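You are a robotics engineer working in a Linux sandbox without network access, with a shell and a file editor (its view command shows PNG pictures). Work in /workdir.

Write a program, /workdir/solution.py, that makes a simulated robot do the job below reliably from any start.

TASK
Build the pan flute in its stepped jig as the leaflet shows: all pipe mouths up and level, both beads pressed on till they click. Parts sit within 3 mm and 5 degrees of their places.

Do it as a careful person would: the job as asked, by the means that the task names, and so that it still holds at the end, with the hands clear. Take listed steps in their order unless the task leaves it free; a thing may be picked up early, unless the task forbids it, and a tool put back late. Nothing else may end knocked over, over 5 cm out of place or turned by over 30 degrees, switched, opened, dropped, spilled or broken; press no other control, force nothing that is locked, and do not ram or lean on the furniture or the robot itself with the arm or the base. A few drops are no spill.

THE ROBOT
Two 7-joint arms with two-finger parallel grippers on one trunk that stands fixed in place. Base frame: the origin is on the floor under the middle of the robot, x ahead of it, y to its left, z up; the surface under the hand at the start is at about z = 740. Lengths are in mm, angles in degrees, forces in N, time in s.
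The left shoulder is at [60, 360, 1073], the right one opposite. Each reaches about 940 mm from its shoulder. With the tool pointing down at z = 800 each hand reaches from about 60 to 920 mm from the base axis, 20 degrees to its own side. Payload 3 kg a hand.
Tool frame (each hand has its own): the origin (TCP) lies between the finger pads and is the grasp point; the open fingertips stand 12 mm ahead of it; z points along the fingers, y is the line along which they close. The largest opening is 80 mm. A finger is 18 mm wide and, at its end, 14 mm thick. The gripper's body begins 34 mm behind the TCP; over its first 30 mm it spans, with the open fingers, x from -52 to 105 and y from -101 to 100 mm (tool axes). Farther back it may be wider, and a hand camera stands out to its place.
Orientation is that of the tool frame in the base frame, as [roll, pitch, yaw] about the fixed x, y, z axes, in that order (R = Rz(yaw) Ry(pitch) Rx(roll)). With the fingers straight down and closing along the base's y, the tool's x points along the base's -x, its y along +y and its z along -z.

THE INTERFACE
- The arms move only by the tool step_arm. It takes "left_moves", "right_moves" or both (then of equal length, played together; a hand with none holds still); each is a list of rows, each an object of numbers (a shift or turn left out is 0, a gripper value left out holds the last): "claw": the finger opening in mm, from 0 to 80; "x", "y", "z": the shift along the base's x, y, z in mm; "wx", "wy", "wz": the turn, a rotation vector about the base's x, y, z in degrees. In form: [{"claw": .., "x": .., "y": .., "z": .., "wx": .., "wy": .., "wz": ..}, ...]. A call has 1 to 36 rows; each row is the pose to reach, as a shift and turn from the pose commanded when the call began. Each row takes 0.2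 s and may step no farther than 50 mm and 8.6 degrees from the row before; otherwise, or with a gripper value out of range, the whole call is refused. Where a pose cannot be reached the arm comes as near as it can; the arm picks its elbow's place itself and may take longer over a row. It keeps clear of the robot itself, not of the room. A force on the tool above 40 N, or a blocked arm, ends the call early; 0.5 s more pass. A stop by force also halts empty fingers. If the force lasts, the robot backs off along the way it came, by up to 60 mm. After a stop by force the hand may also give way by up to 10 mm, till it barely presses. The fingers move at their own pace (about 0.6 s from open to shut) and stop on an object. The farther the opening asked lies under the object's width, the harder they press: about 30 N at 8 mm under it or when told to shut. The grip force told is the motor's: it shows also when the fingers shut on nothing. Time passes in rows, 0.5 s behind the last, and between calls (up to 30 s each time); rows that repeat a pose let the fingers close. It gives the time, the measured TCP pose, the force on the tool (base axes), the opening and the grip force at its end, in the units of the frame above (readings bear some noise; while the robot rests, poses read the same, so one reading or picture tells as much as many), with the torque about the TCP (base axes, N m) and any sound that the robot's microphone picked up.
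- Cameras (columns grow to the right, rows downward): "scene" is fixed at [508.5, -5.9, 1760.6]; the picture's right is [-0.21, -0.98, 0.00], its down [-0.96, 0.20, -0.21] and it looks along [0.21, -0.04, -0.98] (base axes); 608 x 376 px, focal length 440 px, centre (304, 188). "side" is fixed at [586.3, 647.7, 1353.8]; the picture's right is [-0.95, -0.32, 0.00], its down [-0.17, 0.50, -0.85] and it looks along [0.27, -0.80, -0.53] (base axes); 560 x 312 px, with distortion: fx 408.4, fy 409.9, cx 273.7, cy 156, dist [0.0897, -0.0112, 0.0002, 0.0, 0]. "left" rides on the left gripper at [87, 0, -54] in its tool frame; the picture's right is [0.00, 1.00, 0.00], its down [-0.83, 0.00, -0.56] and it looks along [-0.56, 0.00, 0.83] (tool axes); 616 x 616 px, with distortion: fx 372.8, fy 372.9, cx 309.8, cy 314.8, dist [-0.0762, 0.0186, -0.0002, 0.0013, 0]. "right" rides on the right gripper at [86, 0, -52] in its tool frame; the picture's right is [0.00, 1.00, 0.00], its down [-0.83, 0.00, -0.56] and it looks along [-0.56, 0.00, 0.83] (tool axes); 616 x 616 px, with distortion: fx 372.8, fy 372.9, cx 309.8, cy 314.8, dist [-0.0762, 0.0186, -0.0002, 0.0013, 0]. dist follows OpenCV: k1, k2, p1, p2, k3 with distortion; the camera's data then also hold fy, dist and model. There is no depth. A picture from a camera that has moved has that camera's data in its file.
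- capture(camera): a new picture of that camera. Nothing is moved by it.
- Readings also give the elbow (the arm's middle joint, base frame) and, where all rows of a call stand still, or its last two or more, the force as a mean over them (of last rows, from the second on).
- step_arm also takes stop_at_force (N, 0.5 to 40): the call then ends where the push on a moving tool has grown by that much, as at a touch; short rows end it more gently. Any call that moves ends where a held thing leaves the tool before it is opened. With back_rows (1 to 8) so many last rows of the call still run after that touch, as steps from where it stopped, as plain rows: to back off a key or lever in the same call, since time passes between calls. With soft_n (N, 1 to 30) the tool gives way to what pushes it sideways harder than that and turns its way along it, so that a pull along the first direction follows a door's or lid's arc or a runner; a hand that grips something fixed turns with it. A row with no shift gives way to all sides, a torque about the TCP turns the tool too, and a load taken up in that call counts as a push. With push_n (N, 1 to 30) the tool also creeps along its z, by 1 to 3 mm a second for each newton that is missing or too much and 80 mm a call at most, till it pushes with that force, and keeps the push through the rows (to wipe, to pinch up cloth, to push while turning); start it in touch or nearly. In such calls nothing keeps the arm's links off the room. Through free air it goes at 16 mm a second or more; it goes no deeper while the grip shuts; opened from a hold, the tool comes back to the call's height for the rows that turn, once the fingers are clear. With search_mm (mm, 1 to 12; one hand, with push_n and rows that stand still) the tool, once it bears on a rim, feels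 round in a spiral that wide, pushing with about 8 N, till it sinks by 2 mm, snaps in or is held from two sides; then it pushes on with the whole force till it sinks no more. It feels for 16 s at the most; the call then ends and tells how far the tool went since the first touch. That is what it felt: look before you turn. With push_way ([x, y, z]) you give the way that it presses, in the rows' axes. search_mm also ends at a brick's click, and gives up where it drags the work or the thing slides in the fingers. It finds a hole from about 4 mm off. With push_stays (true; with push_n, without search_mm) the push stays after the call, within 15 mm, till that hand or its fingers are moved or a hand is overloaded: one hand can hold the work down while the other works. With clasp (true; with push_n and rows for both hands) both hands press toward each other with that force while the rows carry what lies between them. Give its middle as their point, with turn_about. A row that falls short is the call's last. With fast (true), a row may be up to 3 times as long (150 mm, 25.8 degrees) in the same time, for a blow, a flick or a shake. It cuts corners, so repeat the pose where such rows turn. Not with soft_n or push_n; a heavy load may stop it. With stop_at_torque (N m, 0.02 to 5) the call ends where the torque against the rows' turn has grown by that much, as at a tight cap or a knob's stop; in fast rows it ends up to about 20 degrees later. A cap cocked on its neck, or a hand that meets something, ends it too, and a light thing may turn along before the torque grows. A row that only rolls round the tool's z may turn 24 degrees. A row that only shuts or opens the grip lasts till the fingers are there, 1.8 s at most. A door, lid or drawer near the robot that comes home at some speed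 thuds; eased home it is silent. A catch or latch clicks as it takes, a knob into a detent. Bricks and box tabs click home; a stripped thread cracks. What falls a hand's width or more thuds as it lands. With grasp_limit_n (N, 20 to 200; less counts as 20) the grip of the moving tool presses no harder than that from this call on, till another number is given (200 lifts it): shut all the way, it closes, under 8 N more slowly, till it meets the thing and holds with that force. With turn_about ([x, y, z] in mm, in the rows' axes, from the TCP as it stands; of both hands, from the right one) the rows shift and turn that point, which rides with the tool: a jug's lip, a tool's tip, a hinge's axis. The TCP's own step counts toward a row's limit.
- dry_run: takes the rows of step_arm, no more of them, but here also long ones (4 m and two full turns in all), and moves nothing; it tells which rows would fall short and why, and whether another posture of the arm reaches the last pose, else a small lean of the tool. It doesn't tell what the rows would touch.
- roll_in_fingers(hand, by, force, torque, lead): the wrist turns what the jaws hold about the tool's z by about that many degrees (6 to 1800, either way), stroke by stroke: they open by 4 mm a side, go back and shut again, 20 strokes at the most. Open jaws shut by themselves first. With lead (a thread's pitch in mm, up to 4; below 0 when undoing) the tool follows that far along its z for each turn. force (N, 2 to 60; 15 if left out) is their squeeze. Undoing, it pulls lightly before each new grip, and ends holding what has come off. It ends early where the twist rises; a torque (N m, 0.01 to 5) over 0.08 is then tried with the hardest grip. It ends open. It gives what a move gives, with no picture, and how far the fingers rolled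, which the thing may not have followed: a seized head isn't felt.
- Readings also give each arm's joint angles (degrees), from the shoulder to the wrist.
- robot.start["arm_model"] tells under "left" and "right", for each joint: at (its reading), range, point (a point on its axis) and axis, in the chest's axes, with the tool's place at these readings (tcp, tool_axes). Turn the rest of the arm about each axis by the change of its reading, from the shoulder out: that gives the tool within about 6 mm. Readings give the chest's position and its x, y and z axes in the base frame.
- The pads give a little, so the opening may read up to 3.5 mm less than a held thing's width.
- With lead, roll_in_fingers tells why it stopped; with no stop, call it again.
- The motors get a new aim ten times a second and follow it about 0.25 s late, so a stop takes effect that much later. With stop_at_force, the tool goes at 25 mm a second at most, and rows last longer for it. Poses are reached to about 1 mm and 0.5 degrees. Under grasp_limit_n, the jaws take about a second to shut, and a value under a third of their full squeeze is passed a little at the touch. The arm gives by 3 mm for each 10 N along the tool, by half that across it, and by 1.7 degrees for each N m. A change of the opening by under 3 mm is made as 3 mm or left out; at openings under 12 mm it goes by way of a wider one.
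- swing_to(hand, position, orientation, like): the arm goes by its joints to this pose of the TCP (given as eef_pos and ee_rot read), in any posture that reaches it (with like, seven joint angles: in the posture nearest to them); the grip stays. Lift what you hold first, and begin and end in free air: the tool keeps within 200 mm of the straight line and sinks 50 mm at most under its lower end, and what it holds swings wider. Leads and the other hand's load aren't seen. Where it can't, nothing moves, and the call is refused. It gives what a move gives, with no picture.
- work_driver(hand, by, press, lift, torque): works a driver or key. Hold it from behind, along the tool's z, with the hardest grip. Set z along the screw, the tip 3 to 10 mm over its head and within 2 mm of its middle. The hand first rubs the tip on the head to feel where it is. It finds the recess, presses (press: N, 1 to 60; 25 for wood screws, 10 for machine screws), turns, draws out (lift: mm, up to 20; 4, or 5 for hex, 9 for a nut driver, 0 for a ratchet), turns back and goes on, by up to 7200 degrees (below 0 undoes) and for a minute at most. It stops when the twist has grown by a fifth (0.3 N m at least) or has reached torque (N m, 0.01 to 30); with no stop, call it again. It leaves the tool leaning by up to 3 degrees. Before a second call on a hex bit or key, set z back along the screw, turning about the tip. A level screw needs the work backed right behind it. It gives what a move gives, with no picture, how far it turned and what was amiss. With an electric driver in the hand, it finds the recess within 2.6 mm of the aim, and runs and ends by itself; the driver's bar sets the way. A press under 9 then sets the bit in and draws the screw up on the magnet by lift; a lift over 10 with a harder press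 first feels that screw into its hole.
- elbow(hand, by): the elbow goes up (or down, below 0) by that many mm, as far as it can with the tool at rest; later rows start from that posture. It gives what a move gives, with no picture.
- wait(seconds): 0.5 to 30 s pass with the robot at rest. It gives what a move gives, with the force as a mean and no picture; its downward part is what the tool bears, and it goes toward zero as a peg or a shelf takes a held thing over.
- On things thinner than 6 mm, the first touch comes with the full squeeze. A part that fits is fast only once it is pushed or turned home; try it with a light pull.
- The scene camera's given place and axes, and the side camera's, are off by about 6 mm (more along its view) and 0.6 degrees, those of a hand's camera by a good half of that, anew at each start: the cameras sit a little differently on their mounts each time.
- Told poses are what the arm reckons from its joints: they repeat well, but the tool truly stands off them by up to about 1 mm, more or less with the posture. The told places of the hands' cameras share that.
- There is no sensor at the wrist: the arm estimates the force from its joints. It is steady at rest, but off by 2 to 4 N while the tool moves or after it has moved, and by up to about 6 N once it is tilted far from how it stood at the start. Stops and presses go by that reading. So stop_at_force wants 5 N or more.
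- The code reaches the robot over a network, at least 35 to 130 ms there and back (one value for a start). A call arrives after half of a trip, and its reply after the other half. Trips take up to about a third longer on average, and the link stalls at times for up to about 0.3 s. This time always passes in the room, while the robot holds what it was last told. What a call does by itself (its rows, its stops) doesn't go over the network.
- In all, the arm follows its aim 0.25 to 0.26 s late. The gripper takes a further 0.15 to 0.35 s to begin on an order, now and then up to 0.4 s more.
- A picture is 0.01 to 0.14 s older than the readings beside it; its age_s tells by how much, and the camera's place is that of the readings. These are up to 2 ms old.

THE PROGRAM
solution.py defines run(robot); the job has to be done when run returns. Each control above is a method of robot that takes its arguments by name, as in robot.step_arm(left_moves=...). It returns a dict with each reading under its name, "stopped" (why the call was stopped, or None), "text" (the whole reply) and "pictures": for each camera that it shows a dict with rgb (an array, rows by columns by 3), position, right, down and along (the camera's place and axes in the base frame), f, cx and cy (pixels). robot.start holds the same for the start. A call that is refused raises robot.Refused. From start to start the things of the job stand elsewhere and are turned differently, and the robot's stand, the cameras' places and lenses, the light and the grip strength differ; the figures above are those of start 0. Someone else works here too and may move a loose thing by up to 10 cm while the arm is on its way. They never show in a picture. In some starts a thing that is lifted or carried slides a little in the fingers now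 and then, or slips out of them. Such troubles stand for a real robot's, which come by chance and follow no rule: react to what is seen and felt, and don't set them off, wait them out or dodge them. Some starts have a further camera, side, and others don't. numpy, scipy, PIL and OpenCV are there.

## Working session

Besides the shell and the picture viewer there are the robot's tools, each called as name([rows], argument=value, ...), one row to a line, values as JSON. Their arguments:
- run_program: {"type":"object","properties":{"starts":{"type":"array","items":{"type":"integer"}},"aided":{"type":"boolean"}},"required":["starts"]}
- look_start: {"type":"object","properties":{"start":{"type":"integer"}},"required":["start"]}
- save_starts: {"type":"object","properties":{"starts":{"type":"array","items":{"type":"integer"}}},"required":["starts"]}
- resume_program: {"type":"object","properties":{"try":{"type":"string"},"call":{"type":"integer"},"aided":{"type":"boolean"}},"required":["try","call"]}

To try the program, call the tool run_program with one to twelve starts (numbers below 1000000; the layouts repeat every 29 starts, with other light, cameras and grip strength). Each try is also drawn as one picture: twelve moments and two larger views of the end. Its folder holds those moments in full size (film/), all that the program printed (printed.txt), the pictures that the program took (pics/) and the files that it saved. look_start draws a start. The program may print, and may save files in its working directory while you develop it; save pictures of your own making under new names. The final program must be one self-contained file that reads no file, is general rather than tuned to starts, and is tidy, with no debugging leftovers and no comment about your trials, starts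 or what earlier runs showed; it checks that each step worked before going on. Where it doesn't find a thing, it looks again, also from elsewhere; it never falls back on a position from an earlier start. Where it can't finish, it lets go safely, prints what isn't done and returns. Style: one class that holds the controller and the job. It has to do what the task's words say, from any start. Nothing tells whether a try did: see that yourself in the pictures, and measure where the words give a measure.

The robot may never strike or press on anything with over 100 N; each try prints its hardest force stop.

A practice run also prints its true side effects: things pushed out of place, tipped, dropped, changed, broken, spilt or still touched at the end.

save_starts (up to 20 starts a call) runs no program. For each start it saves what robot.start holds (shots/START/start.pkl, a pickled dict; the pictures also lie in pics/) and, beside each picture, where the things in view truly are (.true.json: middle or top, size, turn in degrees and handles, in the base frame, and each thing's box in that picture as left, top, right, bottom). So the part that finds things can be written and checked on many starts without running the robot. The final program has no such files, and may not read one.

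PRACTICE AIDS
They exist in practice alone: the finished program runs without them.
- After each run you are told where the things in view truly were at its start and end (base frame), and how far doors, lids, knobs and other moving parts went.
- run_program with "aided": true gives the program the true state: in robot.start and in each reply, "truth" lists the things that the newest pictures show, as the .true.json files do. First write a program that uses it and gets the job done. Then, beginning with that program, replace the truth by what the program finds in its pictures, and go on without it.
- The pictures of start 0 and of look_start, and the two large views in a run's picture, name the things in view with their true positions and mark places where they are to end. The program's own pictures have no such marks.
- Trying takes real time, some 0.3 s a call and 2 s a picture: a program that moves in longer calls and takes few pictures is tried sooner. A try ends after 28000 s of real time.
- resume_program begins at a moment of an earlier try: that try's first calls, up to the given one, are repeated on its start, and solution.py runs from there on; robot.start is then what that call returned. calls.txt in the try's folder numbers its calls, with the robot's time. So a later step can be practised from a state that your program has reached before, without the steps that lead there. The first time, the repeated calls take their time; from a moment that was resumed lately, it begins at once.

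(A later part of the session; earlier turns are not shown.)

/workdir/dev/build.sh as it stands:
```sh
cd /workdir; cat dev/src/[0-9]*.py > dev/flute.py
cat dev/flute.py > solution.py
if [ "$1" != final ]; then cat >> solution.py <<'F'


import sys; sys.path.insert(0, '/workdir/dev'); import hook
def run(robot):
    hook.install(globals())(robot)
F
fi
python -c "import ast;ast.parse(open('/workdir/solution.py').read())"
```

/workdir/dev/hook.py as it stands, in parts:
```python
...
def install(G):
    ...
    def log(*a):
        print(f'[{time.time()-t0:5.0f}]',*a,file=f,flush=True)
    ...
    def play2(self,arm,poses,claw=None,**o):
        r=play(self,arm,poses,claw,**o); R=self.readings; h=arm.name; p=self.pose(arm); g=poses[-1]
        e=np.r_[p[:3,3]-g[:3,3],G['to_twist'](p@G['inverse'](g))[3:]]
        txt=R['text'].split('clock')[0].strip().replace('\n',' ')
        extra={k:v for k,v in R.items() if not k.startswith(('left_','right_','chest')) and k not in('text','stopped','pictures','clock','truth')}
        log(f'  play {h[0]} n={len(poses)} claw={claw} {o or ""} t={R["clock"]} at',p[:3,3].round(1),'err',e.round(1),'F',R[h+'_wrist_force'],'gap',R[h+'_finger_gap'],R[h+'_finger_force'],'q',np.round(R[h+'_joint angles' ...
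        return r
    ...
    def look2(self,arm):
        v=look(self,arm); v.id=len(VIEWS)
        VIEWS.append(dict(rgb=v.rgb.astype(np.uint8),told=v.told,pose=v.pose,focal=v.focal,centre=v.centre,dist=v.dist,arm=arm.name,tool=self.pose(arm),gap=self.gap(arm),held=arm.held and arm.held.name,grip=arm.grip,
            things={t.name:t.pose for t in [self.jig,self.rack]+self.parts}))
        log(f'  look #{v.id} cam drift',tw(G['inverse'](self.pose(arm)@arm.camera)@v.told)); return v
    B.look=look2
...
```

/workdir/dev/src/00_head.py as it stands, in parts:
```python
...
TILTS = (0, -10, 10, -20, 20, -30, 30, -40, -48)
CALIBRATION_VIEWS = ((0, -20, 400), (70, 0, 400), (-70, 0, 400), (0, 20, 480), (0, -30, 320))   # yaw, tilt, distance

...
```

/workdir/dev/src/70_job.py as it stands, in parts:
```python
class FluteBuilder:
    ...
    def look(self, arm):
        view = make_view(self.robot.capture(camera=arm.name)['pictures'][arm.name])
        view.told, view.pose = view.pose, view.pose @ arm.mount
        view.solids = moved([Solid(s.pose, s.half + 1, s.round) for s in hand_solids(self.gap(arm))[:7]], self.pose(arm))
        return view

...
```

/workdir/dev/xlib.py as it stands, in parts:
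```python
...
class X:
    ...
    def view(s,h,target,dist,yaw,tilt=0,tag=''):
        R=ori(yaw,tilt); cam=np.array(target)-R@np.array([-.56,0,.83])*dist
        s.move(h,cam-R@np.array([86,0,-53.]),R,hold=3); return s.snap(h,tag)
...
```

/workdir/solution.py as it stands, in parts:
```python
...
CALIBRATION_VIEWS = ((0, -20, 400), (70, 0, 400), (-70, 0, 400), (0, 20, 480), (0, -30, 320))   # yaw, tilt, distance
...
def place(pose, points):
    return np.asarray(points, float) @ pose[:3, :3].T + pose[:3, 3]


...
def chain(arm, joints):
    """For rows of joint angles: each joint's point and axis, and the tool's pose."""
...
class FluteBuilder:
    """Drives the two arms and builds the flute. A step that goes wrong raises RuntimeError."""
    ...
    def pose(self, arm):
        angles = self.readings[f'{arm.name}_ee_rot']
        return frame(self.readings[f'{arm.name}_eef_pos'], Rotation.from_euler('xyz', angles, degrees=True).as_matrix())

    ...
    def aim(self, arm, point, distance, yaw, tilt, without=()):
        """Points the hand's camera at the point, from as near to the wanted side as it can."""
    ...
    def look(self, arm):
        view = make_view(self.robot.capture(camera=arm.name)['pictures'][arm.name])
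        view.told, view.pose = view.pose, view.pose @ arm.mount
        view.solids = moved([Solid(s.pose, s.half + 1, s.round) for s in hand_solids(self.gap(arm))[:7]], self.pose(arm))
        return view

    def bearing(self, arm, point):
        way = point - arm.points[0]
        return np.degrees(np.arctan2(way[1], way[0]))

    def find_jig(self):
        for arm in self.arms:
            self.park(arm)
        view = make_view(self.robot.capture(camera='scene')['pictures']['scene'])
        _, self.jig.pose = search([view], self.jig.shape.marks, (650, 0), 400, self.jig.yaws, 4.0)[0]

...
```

View /workdir/v/m1.png

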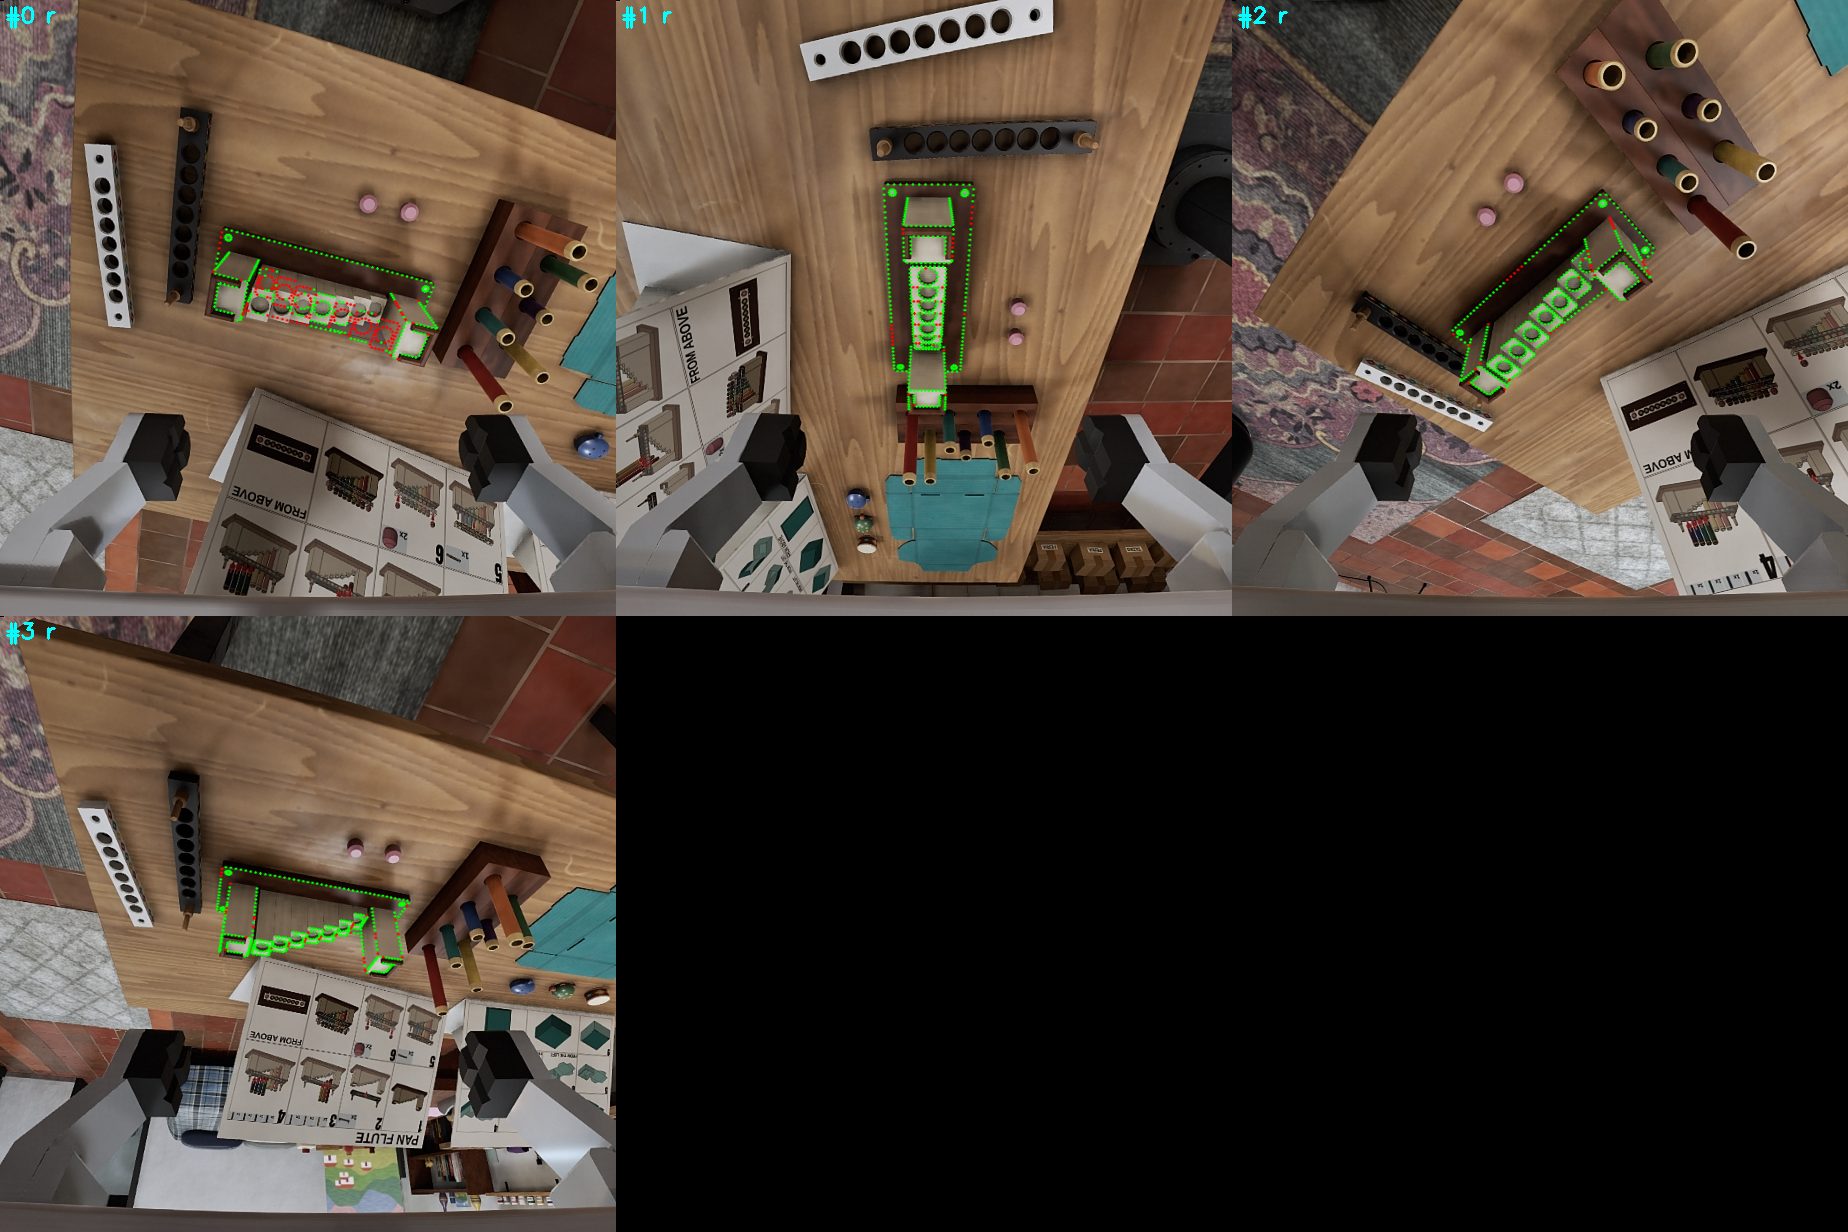

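```bash
cd /workdir; cat > dev/x_drift.py <<'E'

def _build(self):
    self.find_jig(); arm=self.arms[1]
    mid=place(self.jig.pose,(0,0,50))
    for yaw,tilt,d in CALIBRATION_VIEWS[:4]:
        self.aim(arm,mid,d,self.bearing(arm,mid)+yaw,tilt,[self.jig])
        for k in range(3):
            v=self.look(arm); log('   told',v.told[:3,3].round(2),'tool',self.pose(arm)[:3,3],self.readings['right_ee_rot'], 'fk',(chain(arm,np.array([self.readings['right_joint angles']]))[2][0,:3,3]-self.pose(arm)[:3,3]).round(1))
            self.readings=self.robot.wait(seconds=0.5 if k==0 else 2)
FluteBuilder.build=_build
E
cat dev/x_drift.py >> solution.py
```

```text
(no output)
```

run_program(starts=[9])

```text
start 9: the program ran to its end; ended at 46 s after 31 calls; force stops 0; side effects: none; picture: runs/007_start9/film.png
truly, at the start (base frame, mm): pegged flute bar middle [716.0, -251.0, 767.0], turned -177.0 degrees; upper flute bar middle [769.0, -332.0, 747.0], turned 10.0 degrees; flute pipe middle [785.0, 98.0, 812.0], turned -90.0 degrees; flute pipe middle [635.0, 98.0, 805.0], turned -90.0 degrees; flute pipe middle [760.0, 142.0, 798.0], turned -90.0 degrees; flute pipe middle [660.0, 142.0, 795.0], turned -90.0 degrees; flute pipe middle [735.0, 98.0, 790.0], turned -90.0 degrees; flute pipe middle [685.0, 98.0, 785.0], turned -90.0 degrees; flute pipe middle [710.0, 142.0, 780.0], turned -90.0 degrees; locking bead middle [652.0, -18.0, 749.0], turned 108.0 degrees; locking bead middle [655.0, -64.0, 749.0], turned 93.0 degrees; teal gift box left front ear middle [613.0, 336.0, 741.0], turned to -0.0 degrees (shut 90.0, open 0.0); teal gift box inner wall middle [715.0, 278.0, 741.0], turned to -0.0 degrees (shut 90.0, open 0.0); teal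 gift box wall top middle [715.0, 307.0, 741.0], turned to -0.0 degrees (shut 90.0, open 0.0); teal gift box left side middle [613.0, 433.0, 741.0], turned to -0.0 degrees (shut 90.0, open 0.0); teal gift box front wall middle [715.0, 336.0, 741.0], turned to -0.0 degrees (shut 90.0, open 0.0)
truly, at the end (base frame, mm): pegged flute bar middle [716.0, -251.0, 767.0], turned -177.0 degrees; upper flute bar middle [769.0, -332.0, 747.0], turned 10.0 degrees; flute pipe middle [785.0, 98.0, 812.0], turned -90.0 degrees; flute pipe middle [635.0, 98.0, 805.0], turned -90.0 degrees; flute pipe middle [760.0, 142.0, 798.0], turned -90.0 degrees; flute pipe middle [660.0, 142.0, 795.0], turned -90.0 degrees; flute pipe middle [735.0, 98.0, 790.0], turned -90.0 degrees; flute pipe middle [685.0, 98.0, 785.0], turned -90.0 degrees; flute pipe middle [710.0, 142.0, 780.0], turned -90.0 degrees; locking bead middle [652.0, -18.0, 749.0], turned 108.0 degrees; locking bead middle [655.0, -64.0, 749.0], turned 93.0 degrees
truly, parts that move: teal gift box left front ear turns from 90 (shut) to 0 (open) degrees: -0 at the start, -0 to -0 on the way, -0 at the end; teal gift box inner wall turns from 90 (shut) to 0 (open) degrees: -0 at the start, -0 to -0 on the way, -0 at the end; teal gift box wall top turns from 90 (shut) to 0 (open) degrees: -0 at the start, -0 to -0 on the way, -0 at the end; teal gift box left side turns from 90 (shut) to 0 (open) degrees: -0 at the start, -0 to -0 on the way, -0 at the end; teal gift box front wall turns from 90 (shut) to 0 (open) degrees: -0 at the start, -0 to -0 on the way, -0 at the end
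real 42 clock 46.4
```

```bash
cd /workdir; cut -c1-170 runs/007_start9/log.txt | grep -E "play|look|told"
```

```text
[    2]   play l n=10 claw=None  t=2.6 at [ 400.   500.8 1189.8] err [-0.   0.8 -0.2 -0.1 -0.1 -0. ] F [0.0, -2.8, -1.2] gap 80.0 0.0 q [-10 -35 -10 134  -6  81   3]  {"l
[    4]   play r n=11 claw=None  t=5.5 at [ 400.2 -499.9 1190.3] err [ 0.2  0.1  0.3 -0.2 -0.  -0.1] F [0.6, 1.4, 1.8] gap 80.0 0.1 q [ -7 -36 -12 134  -7  81   5]  {"rig
[    7]   play r n=15 claw=None  t=9.4 at [ 691.9 -112.9 1087. ] err [ 0.1  0.1 -0.2  0.2  0.1 -0.1] F [-2.2, -0.1, 2.0] gap 80.0 0.0 q [15 32  8 70 -3 89  8]  {"right jo
[    8]   look #0 cam drift [ 0.03 -0.6  -0.13 -0.06  0.07  0.06]
[    8]    told [ 619.  -133.6 1154.6] tool [ 691.9 -112.9 1087. ] [179.8, -10.0, -165.1] fk [-0.1  0.3  0.7]
[   10]   look #1 cam drift [-0.13 -0.47 -0.18 -0.08  0.1  -0.02]
[   10]    told [ 619.  -133.8 1154.7] tool [ 691.8 -113.1 1087. ] [179.8, -10.0, -165.2] fk [ 0.4 -0.6 -0. ]
[   12]   look #2 cam drift [-0.13 -0.47 -0.18 -0.07  0.1  -0.02]
[   12]    told [ 619.  -133.8 1154.7] tool [ 691.8 -113.1 1087. ] [179.8, -10.0, -165.2] fk [ 0.4 -0.6 -0. ]
[   16]   play r n=13 claw=None  t=19.2 at [ 776.2 -230.8 1067.1] err [ 0.3  0.1 -0.2  0.1  0.   0.5] F [0.0, 1.1, 1.0] gap 80.0 0.1 q [ -1  36  16  69 -10  77 -76]  {"ri
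[   17]   look #3 cam drift [ 0.46 -1.62 -0.86  0.02  0.09 -0.  ]
[   17]    told [ 777.6 -318.5 1120.4] tool [ 776.2 -230.8 1067.1] [180.0, 0.1, -89.5] fk [-0.  -0.5  0.1]
[   19]   look #4 cam drift [ 0.46 -1.54 -0.81  0.02  0.08  0.01]
[   19]    told [ 777.6 -318.4 1120.4] tool [ 776.2 -230.8 1067.1] [180.0, 0.1, -89.5] fk [-0.  -0.5  0.1]
[   21]   look #5 cam drift [ 0.46 -1.54 -0.81  0.02  0.08  0.01]
[   21]    told [ 777.6 -318.4 1120.4] tool [ 776.2 -230.8 1067.1] [180.0, 0.1, -89.5] fk [-0.  -0.5  0.1]
[   26]   play r n=20 claw=None  t=30.5 at [ 681.1    7.5 1067.6] err [-0.1 -0.2  0.3 -0.2  0.1 -0.1] F [1.1, 0.3, 2.0] gap 80.0 0.1 q [30 33  0 72  0 76 76]  {"right joi
[   27]   look #6 cam drift [ 0.91  0.39  0.51  0.    0.11 -0.03]
[   27]    told [ 620.9   67.9 1120.9] tool [ 681.1    7.5 1067.6] [-179.8, 0.1, 134.9] fk [-0.  -0.  -0.3]
[   28]   look #7 cam drift [0.99 0.39 0.38 0.01 0.07 0.02]
[   28]    told [ 620.8   67.8 1120.9] tool [ 681.1    7.4 1067.5] [-179.8, 0.1, 135.0] fk [-0.   0.1 -0.2]
[   31]   look #8 cam drift [0.99 0.27 0.3  0.01 0.07 0.02]
[   31]    told [ 620.8   67.9 1120.9] tool [ 681.2    7.4 1067.5] [-179.8, 0.1, 135.0] fk [-0.1  0.1 -0.2]
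[   34]   play r n=11 claw=None  t=39.9 at [ 496.8 -165.1 1049.6] err [-0.3 -0.2 -0.2  0.3  0.2 -0.2] F [0.4, 0.6, 2.6] gap 80.0 0.0 q [ 24 -18   1 148  -5  30  14]  {"ri
[   36]   look #9 cam drift [-0.39 -0.66 -0.01  0.02  0.07 -0.02]
[   36]    told [ 401.2 -192.1 1070.3] tool [ 496.8 -165.1 1049.6] [179.6, 19.9, -165.3] fk [-0.2 -0.2 -0.6]
[   38]   look #10 cam drift [-0.29 -0.73  0.03 -0.03  0.05 -0.  ]
[   38]    told [ 401.4 -191.8 1070.3] tool [ 497.  -164.9 1049.5] [179.6, 19.8, -165.3] fk [-0.1 -0.3  0.1]
[   40]   look #11 cam drift [-0.29 -0.73  0.03 -0.03  0.06 -0.  ]
[   40]    told [ 401.4 -191.8 1070.3] tool [ 497.  -164.9 1049.5] [179.6, 19.8, -165.3] fk [-0.1 -0.3  0.1]
```

```bash
cd /workdir; python - <<'E'
p='dev/src/70_job.py'; s=open(p).read()
s=s.replace("        view.told, view.pose = view.pose, view.pose @ arm.mount\n","        view.told = self.pose(arm) @ arm.camera\n        view.pose = view.told @ arm.mount\n")
open(p,'w').write(s)
p='dev/src/00_head.py'; s=open(p).read()
s=s.replace("((0, -20, 400), (70, 0, 400), (-70, 0, 400), (0, 20, 480), (0, -30, 320))","((0, -20, 420), (80, 0, 420), (120, -30, 380), (0, 20, 480), (-75, -10, 400))")
open(p,'w').write(s)
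p='dev/hook.py'; s=open(p).read()
s=s.replace("log(f'  look #{v.id} cam drift',tw(G['inverse'](self.pose(arm)@arm.camera)@v.told)); return v","log(f'  look #{v.id}'); return v")
s=s.replace("if not k.startswith(('left_','right_','chest'))","if not k.startswith(('left','right','chest'))")
open(p,'w').write(s)
E
sh dev/build.sh
```

```text
(no output)
```

run_program(starts=[29,32,33,34,37,40,41,43,48,51,54,56])

```text
start 29: the program ran to its end; ended at 25 s after 13 calls; force stops 0; side effects: none; picture: runs/008_start29/film.png
truly, at the start (base frame, mm): pegged flute bar middle [719.0, -247.0, 767.0], turned -2.0 degrees; upper flute bar middle [828.0, -349.0, 747.0], turned -8.0 degrees; flute pipe middle [785.0, 98.0, 812.0], turned -90.0 degrees; flute pipe middle [635.0, 98.0, 805.0], turned -90.0 degrees; flute pipe middle [760.0, 142.0, 798.0], turned -90.0 degrees; flute pipe middle [660.0, 142.0, 795.0], turned -90.0 degrees; flute pipe middle [735.0, 98.0, 790.0], turned -90.0 degrees; flute pipe middle [685.0, 98.0, 785.0], turned -90.0 degrees; flute pipe middle [710.0, 142.0, 780.0], turned -90.0 degrees; locking bead middle [910.0, 118.0, 749.0], turned 25.0 degrees; locking bead middle [656.0, -23.0, 749.0], turned 157.0 degrees; teal gift box left front ear middle [613.0, 336.0, 741.0], turned to -0.0 degrees (shut 90.0, open 0.0); teal gift box inner wall middle [715.0, 279.0, 741.0], turned to -0.0 degrees (shut 90.0, open 0.0); teal gift box wall top middle [715.0, 307.0, 741.0], turned to -0.0 degrees (shut 90.0, open 0.0); teal gift box front wall middle [715.0, 336.0, 741.0], turned to -0.0 degrees (shut 90.0, open 0.0); teal gift box left side middle [613.0, 433.0, 741.0], turned to -0.0 degrees (shut 90.0, open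 0.0)
truly, at the end (base frame, mm): pegged flute bar middle [719.0, -247.0, 767.0], turned -2.0 degrees; upper flute bar middle [828.0, -349.0, 747.0], turned -8.0 degrees; flute pipe middle [785.0, 98.0, 812.0], turned -90.0 degrees; flute pipe middle [635.0, 98.0, 805.0], turned -90.0 degrees; flute pipe middle [760.0, 142.0, 798.0], turned -90.0 degrees; flute pipe middle [660.0, 142.0, 795.0], turned -90.0 degrees; flute pipe middle [735.0, 98.0, 790.0], turned -90.0 degrees; flute pipe middle [685.0, 98.0, 785.0], turned -90.0 degrees; flute pipe middle [710.0, 142.0, 780.0], turned -90.0 degrees; locking bead middle [910.0, 118.0, 749.0], turned 25.0 degrees; locking bead middle [656.0, -23.0, 749.0], turned 157.0 degrees
truly, parts that move: teal gift box left front ear turns from 90 (shut) to 0 (open) degrees: -0 at the start, -0 to -0 on the way, -0 at the end; teal gift box inner wall turns from 90 (shut) to 0 (open) degrees: -0 at the start, -0 to -0 on the way, -0 at the end; teal gift box wall top turns from 90 (shut) to 0 (open) degrees: -0 at the start, -0 to -0 on the way, -0 at the end; teal gift box front wall turns from 90 (shut) to 0 (open) degrees: -0 at the start, -0 to -0 on the way, -0 at the end; teal gift box left side turns from 90 (shut) to 0 (open) degrees: -0 at the start, -0 to -0 on the way, -0 at the end
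real 25 clock 24.6

start 32: the program ran to its end; ended at 25 s after 13 calls; force stops 0; side effects: none; picture: runs/008_start32/film.png
truly, at the start (base frame, mm): pegged flute bar middle [626.0, 35.0, 767.0], turned -36.0 degrees; upper flute bar middle [745.0, -251.0, 747.0], turned 161.0 degrees; flute pipe middle [785.0, 148.0, 812.0], turned -90.0 degrees; flute pipe middle [635.0, 148.0, 805.0], turned -90.0 degrees; flute pipe middle [760.0, 192.0, 798.0], turned -90.0 degrees; flute pipe middle [660.0, 192.0, 795.0], turned -90.0 degrees; flute pipe middle [735.0, 148.0, 790.0], turned -90.0 degrees; flute pipe middle [685.0, 148.0, 785.0], turned -90.0 degrees; flute pipe middle [710.0, 192.0, 780.0], turned -90.0 degrees; locking bead middle [816.0, 98.0, 749.0], turned -89.0 degrees; locking bead middle [837.0, -61.0, 749.0], turned 9.0 degrees; teal gift box left front ear middle [613.0, 386.0, 741.0], turned to -0.0 degrees (shut 90.0, open 0.0); teal gift box left side middle [613.0, 483.0, 741.0], turned to -0.0 degrees (shut 90.0, open 0.0); teal gift box wall top middle [715.0, 357.0, 741.0], turned to -0.0 degrees (shut 90.0, open 0.0); teal gift box front wall middle [715.0, 386.0, 741.0], turned to -0.0 degrees (shut 90.0, open 0.0); teal gift box inner wall middle [715.0, 329.0, 741.0], turned to -0.0 degrees (shut 90.0, open 0.0)
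truly, at the end (base frame, mm): pegged flute bar middle [626.0, 35.0, 767.0], turned -36.0 degrees; upper flute bar middle [745.0, -251.0, 747.0], turned 161.0 degrees; flute pipe middle [785.0, 148.0, 812.0], turned -90.0 degrees; flute pipe middle [635.0, 148.0, 805.0], turned -90.0 degrees; flute pipe middle [760.0, 192.0, 798.0], turned -90.0 degrees; flute pipe middle [660.0, 192.0, 795.0], turned -90.0 degrees; flute pipe middle [735.0, 148.0, 790.0], turned -90.0 degrees; flute pipe middle [685.0, 148.0, 785.0], turned -90.0 degrees; flute pipe middle [710.0, 192.0, 780.0], turned -90.0 degrees; locking bead middle [816.0, 98.0, 749.0], turned -89.0 degrees; locking bead middle [837.0, -61.0, 749.0], turned 9.0 degrees; teal gift box inner wall middle [715.0, 329.0, 741.0], turned to -0.0 degrees (shut 90.0, open 0.0); teal gift box wall top middle [715.0, 357.0, 741.0], turned to -0.0 degrees (shut 90.0, open 0.0); leaflet middle [1018.0, -86.0, 873.0], turned -101.0 degrees
truly, parts that move: teal gift box left front ear turns from 90 (shut) to 0 (open) degrees: -0 at the start, -0 to -0 on the way, -0 at the end; teal gift box left side turns from 90 (shut) to 0 (open) degrees: -0 at the start, -0 to -0 on the way, -0 at the end; teal gift box wall top turns from 90 (shut) to 0 (open) degrees: -0 at the start, -0 to -0 on the way, -0 at the end; teal gift box front wall turns from 90 (shut) to 0 (open) degrees: -0 at the start, -0 to -0 on the way, -0 at the end; teal gift box inner wall turns from 90 (shut) to 0 (open) degrees: -0 at the start, -0 to -0 on the way, -0 at the end
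real 27 clock 25.3

start 33: the program ran to its end; ended at 24 s after 13 calls; force stops 0; side effects: none; picture: runs/008_start33/film.png
truly, at the start (base frame, mm): pegged flute bar middle [359.0, -63.0, 767.0], turned -93.0 degrees; upper flute bar middle [271.0, -44.0, 747.0], turned -91.0 degrees; flute pipe middle [698.0, -85.0, 812.0], turned -180.0 degrees; flute pipe middle [698.0, 65.0, 805.0], turned 180.0 degrees; flute pipe middle [742.0, -60.0, 798.0], turned 180.0 degrees; flute pipe middle [742.0, 40.0, 795.0], turned 180.0 degrees; flute pipe middle [698.0, -35.0, 790.0], turned 180.0 degrees; flute pipe middle [698.0, 15.0, 785.0], turned 180.0 degrees; flute pipe middle [742.0, -10.0, 780.0], turned 180.0 degrees; locking bead middle [390.0, 86.0, 749.0], turned -65.0 degrees; locking bead middle [595.0, 80.0, 749.0], turned -51.0 degrees; leaflet middle [495.0, -327.0, 873.0], turned 172.0 degrees
truly, at the end (base frame, mm): pegged flute bar middle [359.0, -63.0, 767.0], turned -93.0 degrees; upper flute bar middle [271.0, -44.0, 747.0], turned -91.0 degrees; flute pipe middle [698.0, -85.0, 812.0], turned -180.0 degrees; flute pipe middle [698.0, 65.0, 805.0], turned 180.0 degrees; flute pipe middle [742.0, -60.0, 798.0], turned 180.0 degrees; flute pipe middle [742.0, 40.0, 795.0], turned 180.0 degrees; flute pipe middle [698.0, -35.0, 790.0], turned 180.0 degrees; flute pipe middle [698.0, 15.0, 785.0], turned 180.0 degrees; flute pipe middle [742.0, -10.0, 780.0], turned 180.0 degrees; locking bead middle [390.0, 86.0, 749.0], turned -65.0 degrees; locking bead middle [595.0, 80.0, 749.0], turned -51.0 degrees; leaflet middle [495.0, -327.0, 873.0], turned 172.0 degrees
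real 25 clock 24.3

start 34: the program ran to its end; ended at 23 s after 13 calls; force stops 0; side effects: none; picture: runs/008_start34/film.png
truly, at the start (base frame, mm): pegged flute bar middle [493.0, 50.0, 767.0], turned 167.0 degrees; upper flute bar middle [312.0, 43.0, 747.0], turned -107.0 degrees; flute pipe middle [698.0, -85.0, 812.0], turned -180.0 degrees; flute pipe middle [698.0, 65.0, 805.0], turned 180.0 degrees; flute pipe middle [742.0, -60.0, 798.0], turned 180.0 degrees; flute pipe middle [742.0, 40.0, 795.0], turned 180.0 degrees; flute pipe middle [698.0, -35.0, 790.0], turned 180.0 degrees; flute pipe middle [698.0, 15.0, 785.0], turned 180.0 degrees; flute pipe middle [742.0, -10.0, 780.0], turned 180.0 degrees; locking bead middle [496.0, 127.0, 749.0], turned 31.0 degrees; locking bead middle [368.0, -122.0, 749.0], turned -169.0 degrees; leaflet middle [612.0, -357.0, 873.0], turned 175.0 degrees
truly, at the end (base frame, mm): pegged flute bar middle [493.0, 50.0, 767.0], turned 167.0 degrees; upper flute bar middle [312.0, 43.0, 747.0], turned -107.0 degrees; flute pipe middle [698.0, -85.0, 812.0], turned -180.0 degrees; flute pipe middle [698.0, 65.0, 805.0], turned 180.0 degrees; flute pipe middle [742.0, -60.0, 798.0], turned 180.0 degrees; flute pipe middle [742.0, 40.0, 795.0], turned 180.0 degrees; flute pipe middle [698.0, -35.0, 790.0], turned 180.0 degrees; flute pipe middle [698.0, 15.0, 785.0], turned 180.0 degrees; flute pipe middle [742.0, -10.0, 780.0], turned 180.0 degrees; locking bead middle [496.0, 127.0, 749.0], turned 31.0 degrees; locking bead middle [368.0, -122.0, 749.0], turned -169.0 degrees
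real 25 clock 23.4

start 37: the program ran to its end; ended at 26 s after 13 calls; force stops 0; side effects: none; picture: runs/008_start37/film.png
truly, at the start (base frame, mm): pegged flute bar middle [847.0, -71.0, 767.0], turned 103.0 degrees; upper flute bar middle [714.0, -293.0, 747.0], turned -42.0 degrees; flute pipe middle [785.0, 98.0, 812.0], turned -90.0 degrees; flute pipe middle [635.0, 98.0, 805.0], turned -90.0 degrees; flute pipe middle [760.0, 142.0, 798.0], turned -90.0 degrees; flute pipe middle [660.0, 142.0, 795.0], turned -90.0 degrees; flute pipe middle [735.0, 98.0, 790.0], turned -90.0 degrees; flute pipe middle [685.0, 98.0, 785.0], turned -90.0 degrees; flute pipe middle [710.0, 142.0, 780.0], turned -90.0 degrees; locking bead middle [688.0, -149.0, 749.0], turned 124.0 degrees; locking bead middle [602.0, -143.0, 749.0], turned 112.0 degrees; teal gift box left front ear middle [613.0, 336.0, 741.0], turned to -0.0 degrees (shut 90.0, open 0.0); teal gift box inner wall middle [715.0, 279.0, 741.0], turned to -0.0 degrees (shut 90.0, open 0.0); teal gift box wall top middle [715.0, 307.0, 741.0], turned to -0.0 degrees (shut 90.0, open 0.0); teal gift box left side middle [613.0, 433.0, 741.0], turned to -0.0 degrees (shut 90.0, open 0.0); teal gift box front wall middle [715.0, 336.0, 741.0], turned to -0.0 degrees (shut 90.0, open 0.0)
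truly, at the end (base frame, mm): pegged flute bar middle [847.0, -71.0, 767.0], turned 103.0 degrees; upper flute bar middle [714.0, -293.0, 747.0], turned -42.0 degrees; flute pipe middle [785.0, 98.0, 812.0], turned -90.0 degrees; flute pipe middle [635.0, 98.0, 805.0], turned -90.0 degrees; flute pipe middle [760.0, 142.0, 798.0], turned -90.0 degrees; flute pipe middle [660.0, 142.0, 795.0], turned -90.0 degrees; flute pipe middle [735.0, 98.0, 790.0], turned -90.0 degrees; flute pipe middle [685.0, 98.0, 785.0], turned -90.0 degrees; flute pipe middle [710.0, 142.0, 780.0], turned -90.0 degrees; locking bead middle [688.0, -149.0, 749.0], turned 124.0 degrees; locking bead middle [602.0, -143.0, 749.0], turned 112.0 degrees; leaflet middle [1018.0, -31.0, 873.0], turned -85.0 degrees
truly, parts that move: teal gift box left front ear turns from 90 (shut) to 0 (open) degrees: -0 at the start, -0 to -0 on the way, -0 at the end; teal gift box inner wall turns from 90 (shut) to 0 (open) degrees: -0 at the start, -0 to -0 on the way, -0 at the end; teal gift box wall top turns from 90 (shut) to 0 (open) degrees: -0 at the start, -0 to -0 on the way, -0 at the end; teal gift box left side turns from 90 (shut) to 0 (open) degrees: -0 at the start, -0 to -0 on the way, -0 at the end; teal gift box front wall turns from 90 (shut) to 0 (open) degrees: -0 at the start, -0 to -0 on the way, -0 at the end
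real 27 clock 25.8

start 40: the program ran to its end; ended at 26 s after 13 calls; force stops 0; side effects: none; picture: runs/008_start40/film.png
truly, at the start (base frame, mm): pegged flute bar middle [721.0, -206.0, 767.0], turned 175.0 degrees; upper flute bar middle [705.0, -298.0, 747.0], turned -7.0 degrees; flute pipe middle [835.0, 148.0, 812.0], turned -90.0 degrees; flute pipe middle [685.0, 148.0, 805.0], turned -90.0 degrees; flute pipe middle [810.0, 192.0, 798.0], turned -90.0 degrees; flute pipe middle [710.0, 192.0, 795.0], turned -90.0 degrees; flute pipe middle [785.0, 148.0, 790.0], turned -90.0 degrees; flute pipe middle [735.0, 148.0, 785.0], turned -90.0 degrees; flute pipe middle [760.0, 192.0, 780.0], turned -90.0 degrees; locking bead middle [676.0, 82.0, 749.0], turned 120.0 degrees; locking bead middle [720.0, -94.0, 749.0], turned 55.0 degrees; teal gift box left front ear middle [663.0, 386.0, 741.0], turned to -0.0 degrees (shut 90.0, open 0.0)
truly, at the end (base frame, mm): pegged flute bar middle [721.0, -206.0, 767.0], turned 175.0 degrees; upper flute bar middle [705.0, -298.0, 747.0], turned -7.0 degrees; flute pipe middle [835.0, 148.0, 812.0], turned -90.0 degrees; flute pipe middle [685.0, 148.0, 805.0], turned -90.0 degrees; flute pipe middle [810.0, 192.0, 798.0], turned -90.0 degrees; flute pipe middle [710.0, 192.0, 795.0], turned -90.0 degrees; flute pipe middle [785.0, 148.0, 790.0], turned -90.0 degrees; flute pipe middle [735.0, 148.0, 785.0], turned -90.0 degrees; flute pipe middle [760.0, 192.0, 780.0], turned -90.0 degrees; locking bead middle [676.0, 82.0, 749.0], turned 120.0 degrees; locking bead middle [720.0, -94.0, 749.0], turned 55.0 degrees; teal gift box inner wall middle [765.0, 328.0, 741.0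], turned to -0.0 degrees (shut 90.0, open 0.0)
truly, parts that move: teal gift box left front ear turns from 90 (shut) to 0 (open) degrees: -0 at the start, -0 to -0 on the way, -0 at the end; teal gift box inner wall turns from 90 (shut) to 0 (open) degrees: -0 at the start, -0 to -0 on the way, -0 at the end
real 25 clock 25.6

start 41: the program ran to its end; ended at 26 s after 13 calls; force stops 0; side effects: none; picture: runs/008_start41/film.png
truly, at the start (base frame, mm): pegged flute bar middle [701.0, -223.0, 767.0], turned 8.0 degrees; upper flute bar middle [751.0, -301.0, 747.0], turned 0.0 degrees; flute pipe middle [835.0, 148.0, 812.0], turned -90.0 degrees; flute pipe middle [685.0, 148.0, 805.0], turned -90.0 degrees; flute pipe middle [810.0, 192.0, 798.0], turned -90.0 degrees; flute pipe middle [710.0, 192.0, 795.0], turned -90.0 degrees; flute pipe middle [785.0, 148.0, 790.0], turned -90.0 degrees; flute pipe middle [735.0, 148.0, 785.0], turned -90.0 degrees; flute pipe middle [760.0, 192.0, 780.0], turned -90.0 degrees; locking bead middle [890.0, 74.0, 749.0], turned -28.0 degrees; locking bead middle [728.0, 21.0, 749.0], turned 154.0 degrees; teal gift box left front ear middle [663.0, 386.0, 741.0], turned to -0.0 degrees (shut 90.0, open 0.0); teal gift box inner wall middle [765.0, 328.0, 741.0], turned to -0.0 degrees (shut 90.0, open 0.0); teal gift box wall top middle [765.0, 357.0, 741.0], turned to -0.0 degrees (shut 90.0, open 0.0); teal gift box front wall middle [765.0, 386.0, 741.0], turned to -0.0 degrees (shut 90.0, open 0.0); teal gift box left side middle [663.0, 483.0, 741.0], turned to -0.0 degrees (shut 90.0, open 0.0)
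truly, at the end (base frame, mm): pegged flute bar middle [701.0, -223.0, 767.0], turned 8.0 degrees; upper flute bar middle [751.0, -301.0, 747.0], turned 0.0 degrees; flute pipe middle [835.0, 148.0, 812.0], turned -90.0 degrees; flute pipe middle [685.0, 148.0, 805.0], turned -90.0 degrees; flute pipe middle [810.0, 192.0, 798.0], turned -90.0 degrees; flute pipe middle [710.0, 192.0, 795.0], turned -90.0 degrees; flute pipe middle [785.0, 148.0, 790.0], turned -90.0 degrees; flute pipe middle [735.0, 148.0, 785.0], turned -90.0 degrees; flute pipe middle [760.0, 192.0, 780.0], turned -90.0 degrees; locking bead middle [890.0, 74.0, 749.0], turned -28.0 degrees; locking bead middle [728.0, 21.0, 749.0], turned 154.0 degrees; teal gift box inner wall middle [765.0, 328.0, 741.0], turned to -0.0 degrees (shut 90.0, open 0.0)
truly, parts that move: teal gift box left front ear turns from 90 (shut) to 0 (open) degrees: -0 at the start, -0 to -0 on the way, -0 at the end; teal gift box inner wall turns from 90 (shut) to 0 (open) degrees: -0 at the start, -0 to -0 on the way, -0 at the end; teal gift box wall top turns from 90 (shut) to 0 (open) degrees: -0 at the start, -0 to -0 on the way, -0 at the end; teal gift box front wall turns from 90 (shut) to 0 (open) degrees: -0 at the start, -0 to -0 on the way, -0 at the end; teal gift box left side turns from 90 (shut) to 0 (open) degrees: -0 at the start, -0 to -0 on the way, -0 at the end
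real 26 clock 25.4

start 43: the program ran to its end; ended at 23 s after 13 calls; force stops 0; side effects: none; picture: runs/008_start43/film.png
truly, at the start (base frame, mm): pegged flute bar middle [350.0, 49.0, 767.0], turned -103.0 degrees; upper flute bar middle [510.0, 120.0, 747.0], turned -3.0 degrees; flute pipe middle [698.0, -85.0, 812.0], turned -180.0 degrees; flute pipe middle [698.0, 65.0, 805.0], turned 180.0 degrees; flute pipe middle [742.0, -60.0, 798.0], turned 180.0 degrees; flute pipe middle [742.0, 40.0, 795.0], turned 180.0 degrees; flute pipe middle [698.0, -35.0, 790.0], turned 180.0 degrees; flute pipe middle [698.0, 15.0, 785.0], turned 180.0 degrees; flute pipe middle [742.0, -10.0, 780.0], turned 180.0 degrees; locking bead middle [489.0, -177.0, 749.0], turned 57.0 degrees; locking bead middle [266.0, 106.0, 749.0], turned 45.0 degrees; leaflet middle [623.0, -324.0, 873.0], turned 176.0 degrees
truly, at the end (base frame, mm): pegged flute bar middle [350.0, 49.0, 767.0], turned -103.0 degrees; upper flute bar middle [510.0, 120.0, 747.0], turned -3.0 degrees; flute pipe middle [698.0, -85.0, 812.0], turned -180.0 degrees; flute pipe middle [698.0, 65.0, 805.0], turned 180.0 degrees; flute pipe middle [742.0, -60.0, 798.0], turned 180.0 degrees; flute pipe middle [742.0, 40.0, 795.0], turned 180.0 degrees; flute pipe middle [698.0, -35.0, 790.0], turned 180.0 degrees; flute pipe middle [698.0, 15.0, 785.0], turned 180.0 degrees; flute pipe middle [742.0, -10.0, 780.0], turned 180.0 degrees; locking bead middle [489.0, -177.0, 749.0], turned 57.0 degrees; locking bead middle [266.0, 106.0, 749.0], turned 45.0 degrees; leaflet middle [623.0, -324.0, 873.0], turned 176.0 degrees
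real 24 clock 23.3

start 48: the program ran to its end; ended at 26 s after 13 calls; force stops 0; side effects: none; picture: runs/008_start48/film.png
truly, at the start (base frame, mm): pegged flute bar middle [715.0, -279.0, 767.0], turned 4.0 degrees; upper flute bar middle [714.0, -346.0, 747.0], turned -175.0 degrees; flute pipe middle [785.0, 98.0, 812.0], turned -90.0 degrees; flute pipe middle [635.0, 98.0, 805.0], turned -90.0 degrees; flute pipe middle [760.0, 142.0, 798.0], turned -90.0 degrees; flute pipe middle [660.0, 142.0, 795.0], turned -90.0 degrees; flute pipe middle [735.0, 98.0, 790.0], turned -90.0 degrees; flute pipe middle [685.0, 98.0, 785.0], turned -90.0 degrees; flute pipe middle [710.0, 142.0, 780.0], turned -90.0 degrees; locking bead middle [831.0, -67.0, 749.0], turned -100.0 degrees; locking bead middle [570.0, -95.0, 749.0], turned 168.0 degrees; teal gift box left front ear middle [613.0, 336.0, 741.0], turned to -0.0 degrees (shut 90.0, open 0.0); teal gift box inner wall middle [715.0, 278.0, 741.0], turned to -0.0 degrees (shut 90.0, open 0.0); teal gift box wall top middle [715.0, 307.0, 741.0], turned to -0.0 degrees (shut 90.0, open 0.0); teal gift box front wall middle [715.0, 336.0, 741.0], turned to -0.0 degrees (shut 90.0, open 0.0); teal gift box left side middle [613.0, 433.0, 741.0], turned to -0.0 degrees (shut 90.0, open 0.0)
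truly, at the end (base frame, mm): pegged flute bar middle [715.0, -279.0, 767.0], turned 4.0 degrees; upper flute bar middle [714.0, -346.0, 747.0], turned -175.0 degrees; flute pipe middle [785.0, 98.0, 812.0], turned -90.0 degrees; flute pipe middle [635.0, 98.0, 805.0], turned -90.0 degrees; flute pipe middle [760.0, 142.0, 798.0], turned -90.0 degrees; flute pipe middle [660.0, 142.0, 795.0], turned -90.0 degrees; flute pipe middle [735.0, 98.0, 790.0], turned -90.0 degrees; flute pipe middle [685.0, 98.0, 785.0], turned -90.0 degrees; flute pipe middle [710.0, 142.0, 780.0], turned -90.0 degrees; locking bead middle [831.0, -67.0, 749.0], turned -100.0 degrees; locking bead middle [570.0, -95.0, 749.0], turned 168.0 degrees; leaflet middle [1072.0, -19.0, 873.0], turned -83.0 degrees
truly, parts that move: teal gift box left front ear turns from 90 (shut) to 0 (open) degrees: -0 at the start, -0 to -0 on the way, -0 at the end; teal gift box inner wall turns from 90 (shut) to 0 (open) degrees: -0 at the start, -0 to -0 on the way, -0 at the end; teal gift box wall top turns from 90 (shut) to 0 (open) degrees: -0 at the start, -0 to -0 on the way, -0 at the end; teal gift box front wall turns from 90 (shut) to 0 (open) degrees: -0 at the start, -0 to -0 on the way, -0 at the end; teal gift box left side turns from 90 (shut) to 0 (open) degrees: -0 at the start, -0 to -0 on the way, -0 at the end
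real 26 clock 26.1

start 51: the program ran to its end; ended at 24 s after 13 calls; force stops 0; side effects: none; picture: runs/008_start51/film.png
truly, at the start (base frame, mm): pegged flute bar middle [575.0, 115.0, 767.0], turned 166.0 degrees; upper flute bar middle [331.0, -53.0, 747.0], turned -74.0 degrees; flute pipe middle [748.0, -35.0, 812.0], turned -180.0 degrees; flute pipe middle [748.0, 115.0, 805.0], turned 180.0 degrees; flute pipe middle [792.0, -10.0, 798.0], turned 180.0 degrees; flute pipe middle [792.0, 90.0, 795.0], turned 180.0 degrees; flute pipe middle [748.0, 15.0, 790.0], turned 180.0 degrees; flute pipe middle [748.0, 65.0, 785.0], turned 180.0 degrees; flute pipe middle [792.0, 40.0, 780.0], turned 180.0 degrees; locking bead middle [865.0, -14.0, 749.0], turned 14.0 degrees; locking bead middle [614.0, -121.0, 749.0], turned 94.0 degrees; leaflet middle [626.0, -255.0, 873.0], turned -177.0 degrees
truly, at the end (base frame, mm): pegged flute bar middle [575.0, 115.0, 767.0], turned 166.0 degrees; upper flute bar middle [331.0, -53.0, 747.0], turned -74.0 degrees; flute pipe middle [748.0, -35.0, 812.0], turned -180.0 degrees; flute pipe middle [748.0, 115.0, 805.0], turned 180.0 degrees; flute pipe middle [792.0, -10.0, 798.0], turned 180.0 degrees; flute pipe middle [792.0, 90.0, 795.0], turned 180.0 degrees; flute pipe middle [748.0, 15.0, 790.0], turned 180.0 degrees; flute pipe middle [748.0, 65.0, 785.0], turned 180.0 degrees; flute pipe middle [792.0, 40.0, 780.0], turned 180.0 degrees; locking bead middle [865.0, -14.0, 749.0], turned 14.0 degrees; locking bead middle [614.0, -121.0, 749.0], turned 94.0 degrees; leaflet middle [626.0, -255.0, 873.0], turned -177.0 degrees
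real 24 clock 23.8

start 54: the program ran to its end; ended at 24 s after 13 calls; force stops 0; side effects: none; picture: runs/008_start54/film.png
truly, at the start (base frame, mm): pegged flute bar middle [386.0, 46.0, 767.0], turned -112.0 degrees; upper flute bar middle [276.0, 35.0, 747.0], turned -106.0 degrees; flute pipe middle [698.0, -85.0, 812.0], turned -180.0 degrees; flute pipe middle [698.0, 65.0, 805.0], turned 180.0 degrees; flute pipe middle [742.0, -60.0, 798.0], turned 180.0 degrees; flute pipe middle [742.0, 40.0, 795.0], turned 180.0 degrees; flute pipe middle [698.0, -35.0, 790.0], turned 180.0 degrees; flute pipe middle [698.0, 15.0, 785.0], turned 180.0 degrees; flute pipe middle [742.0, -10.0, 780.0], turned 180.0 degrees; locking bead middle [566.0, 76.0, 749.0], turned 41.0 degrees; locking bead middle [412.0, -130.0, 749.0], turned -92.0 degrees; leaflet middle [597.0, -315.0, 873.0], turned 176.0 degrees
truly, at the end (base frame, mm): pegged flute bar middle [386.0, 46.0, 767.0], turned -112.0 degrees; upper flute bar middle [276.0, 35.0, 747.0], turned -106.0 degrees; flute pipe middle [698.0, -85.0, 812.0], turned -180.0 degrees; flute pipe middle [698.0, 65.0, 805.0], turned 180.0 degrees; flute pipe middle [742.0, -60.0, 798.0], turned 180.0 degrees; flute pipe middle [742.0, 40.0, 795.0], turned 180.0 degrees; flute pipe middle [698.0, -35.0, 790.0], turned 180.0 degrees; flute pipe middle [698.0, 15.0, 785.0], turned 180.0 degrees; flute pipe middle [742.0, -10.0, 780.0], turned 180.0 degrees; locking bead middle [566.0, 76.0, 749.0], turned 41.0 degrees; locking bead middle [412.0, -130.0, 749.0], turned -92.0 degrees; leaflet middle [597.0, -315.0, 873.0], turned 176.0 degrees
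real 26 clock 24.2

start 56: the program ran to its end; ended at 24 s after 13 calls; force stops 0; side effects: none; picture: runs/008_start56/film.png
truly, at the start (base frame, mm): pegged flute bar middle [591.0, -210.0, 767.0], turned 103.0 degrees; upper flute bar middle [672.0, -406.0, 747.0], turned -21.0 degrees; flute pipe middle [785.0, -2.0, 812.0], turned -90.0 degrees; flute pipe middle [635.0, -2.0, 805.0], turned -90.0 degrees; flute pipe middle [760.0, 42.0, 798.0], turned -90.0 degrees; flute pipe middle [660.0, 42.0, 795.0], turned -90.0 degrees; flute pipe middle [735.0, -2.0, 790.0], turned -90.0 degrees; flute pipe middle [685.0, -2.0, 785.0], turned -90.0 degrees; flute pipe middle [710.0, 42.0, 780.0], turned -90.0 degrees; locking bead middle [851.0, -159.0, 749.0], turned 80.0 degrees; locking bead middle [617.0, -64.0, 749.0], turned 12.0 degrees; teal gift box left front ear middle [613.0, 236.0, 741.0], turned to -0.0 degrees (shut 90.0, open 0.0); teal gift box inner wall middle [715.0, 178.0, 741.0], turned to -0.0 degrees (shut 90.0, open 0.0); teal gift box wall top middle [715.0, 207.0, 741.0], turned to -0.0 degrees (shut 90.0, open 0.0); teal gift box left side middle [613.0, 333.0, 741.0], turned to -0.0 degrees (shut 90.0, open 0.0); teal gift box front wall middle [715.0, 236.0, 741.0], turned to -0.0 degrees (shut 90.0, open 0.0)
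truly, at the end (base frame, mm): pegged flute bar middle [591.0, -210.0, 767.0], turned 103.0 degrees; upper flute bar middle [672.0, -406.0, 747.0], turned -21.0 degrees; flute pipe middle [785.0, -2.0, 812.0], turned -90.0 degrees; flute pipe middle [635.0, -2.0, 805.0], turned -90.0 degrees; flute pipe middle [760.0, 42.0, 798.0], turned -90.0 degrees; flute pipe middle [660.0, 42.0, 795.0], turned -90.0 degrees; flute pipe middle [735.0, -2.0, 790.0], turned -90.0 degrees; flute pipe middle [685.0, -2.0, 785.0], turned -90.0 degrees; flute pipe middle [710.0, 42.0, 780.0], turned -90.0 degrees; locking bead middle [851.0, -159.0, 749.0], turned 80.0 degrees; locking bead middle [617.0, -64.0, 749.0], turned 12.0 degrees; leaflet middle [1054.0, -101.0, 873.0], turned -80.0 degrees; teal gift box inner wall middle [715.0, 178.0, 741.0], turned to -0.0 degrees (shut 90.0, open 0.0)
truly, parts that move: teal gift box left front ear turns from 90 (shut) to 0 (open) degrees: -0 at the start, -0 to -0 on the way, -0 at the end; teal gift box inner wall turns from 90 (shut) to 0 (open) degrees: -0 at the start, -0 to -0 on the way, -0 at the end; teal gift box wall top turns from 90 (shut) to 0 (open) degrees: -0 at the start, -0 to -0 on the way, -0 at the end; teal gift box left side turns from 90 (shut) to 0 (open) degrees: -0 at the start, -0 to -0 on the way, -0 at the end; teal gift box front wall turns from 90 (shut) to 0 (open) degrees: -0 at the start, -0 to -0 on the way, -0 at the end
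real 24 clock 24.0
```

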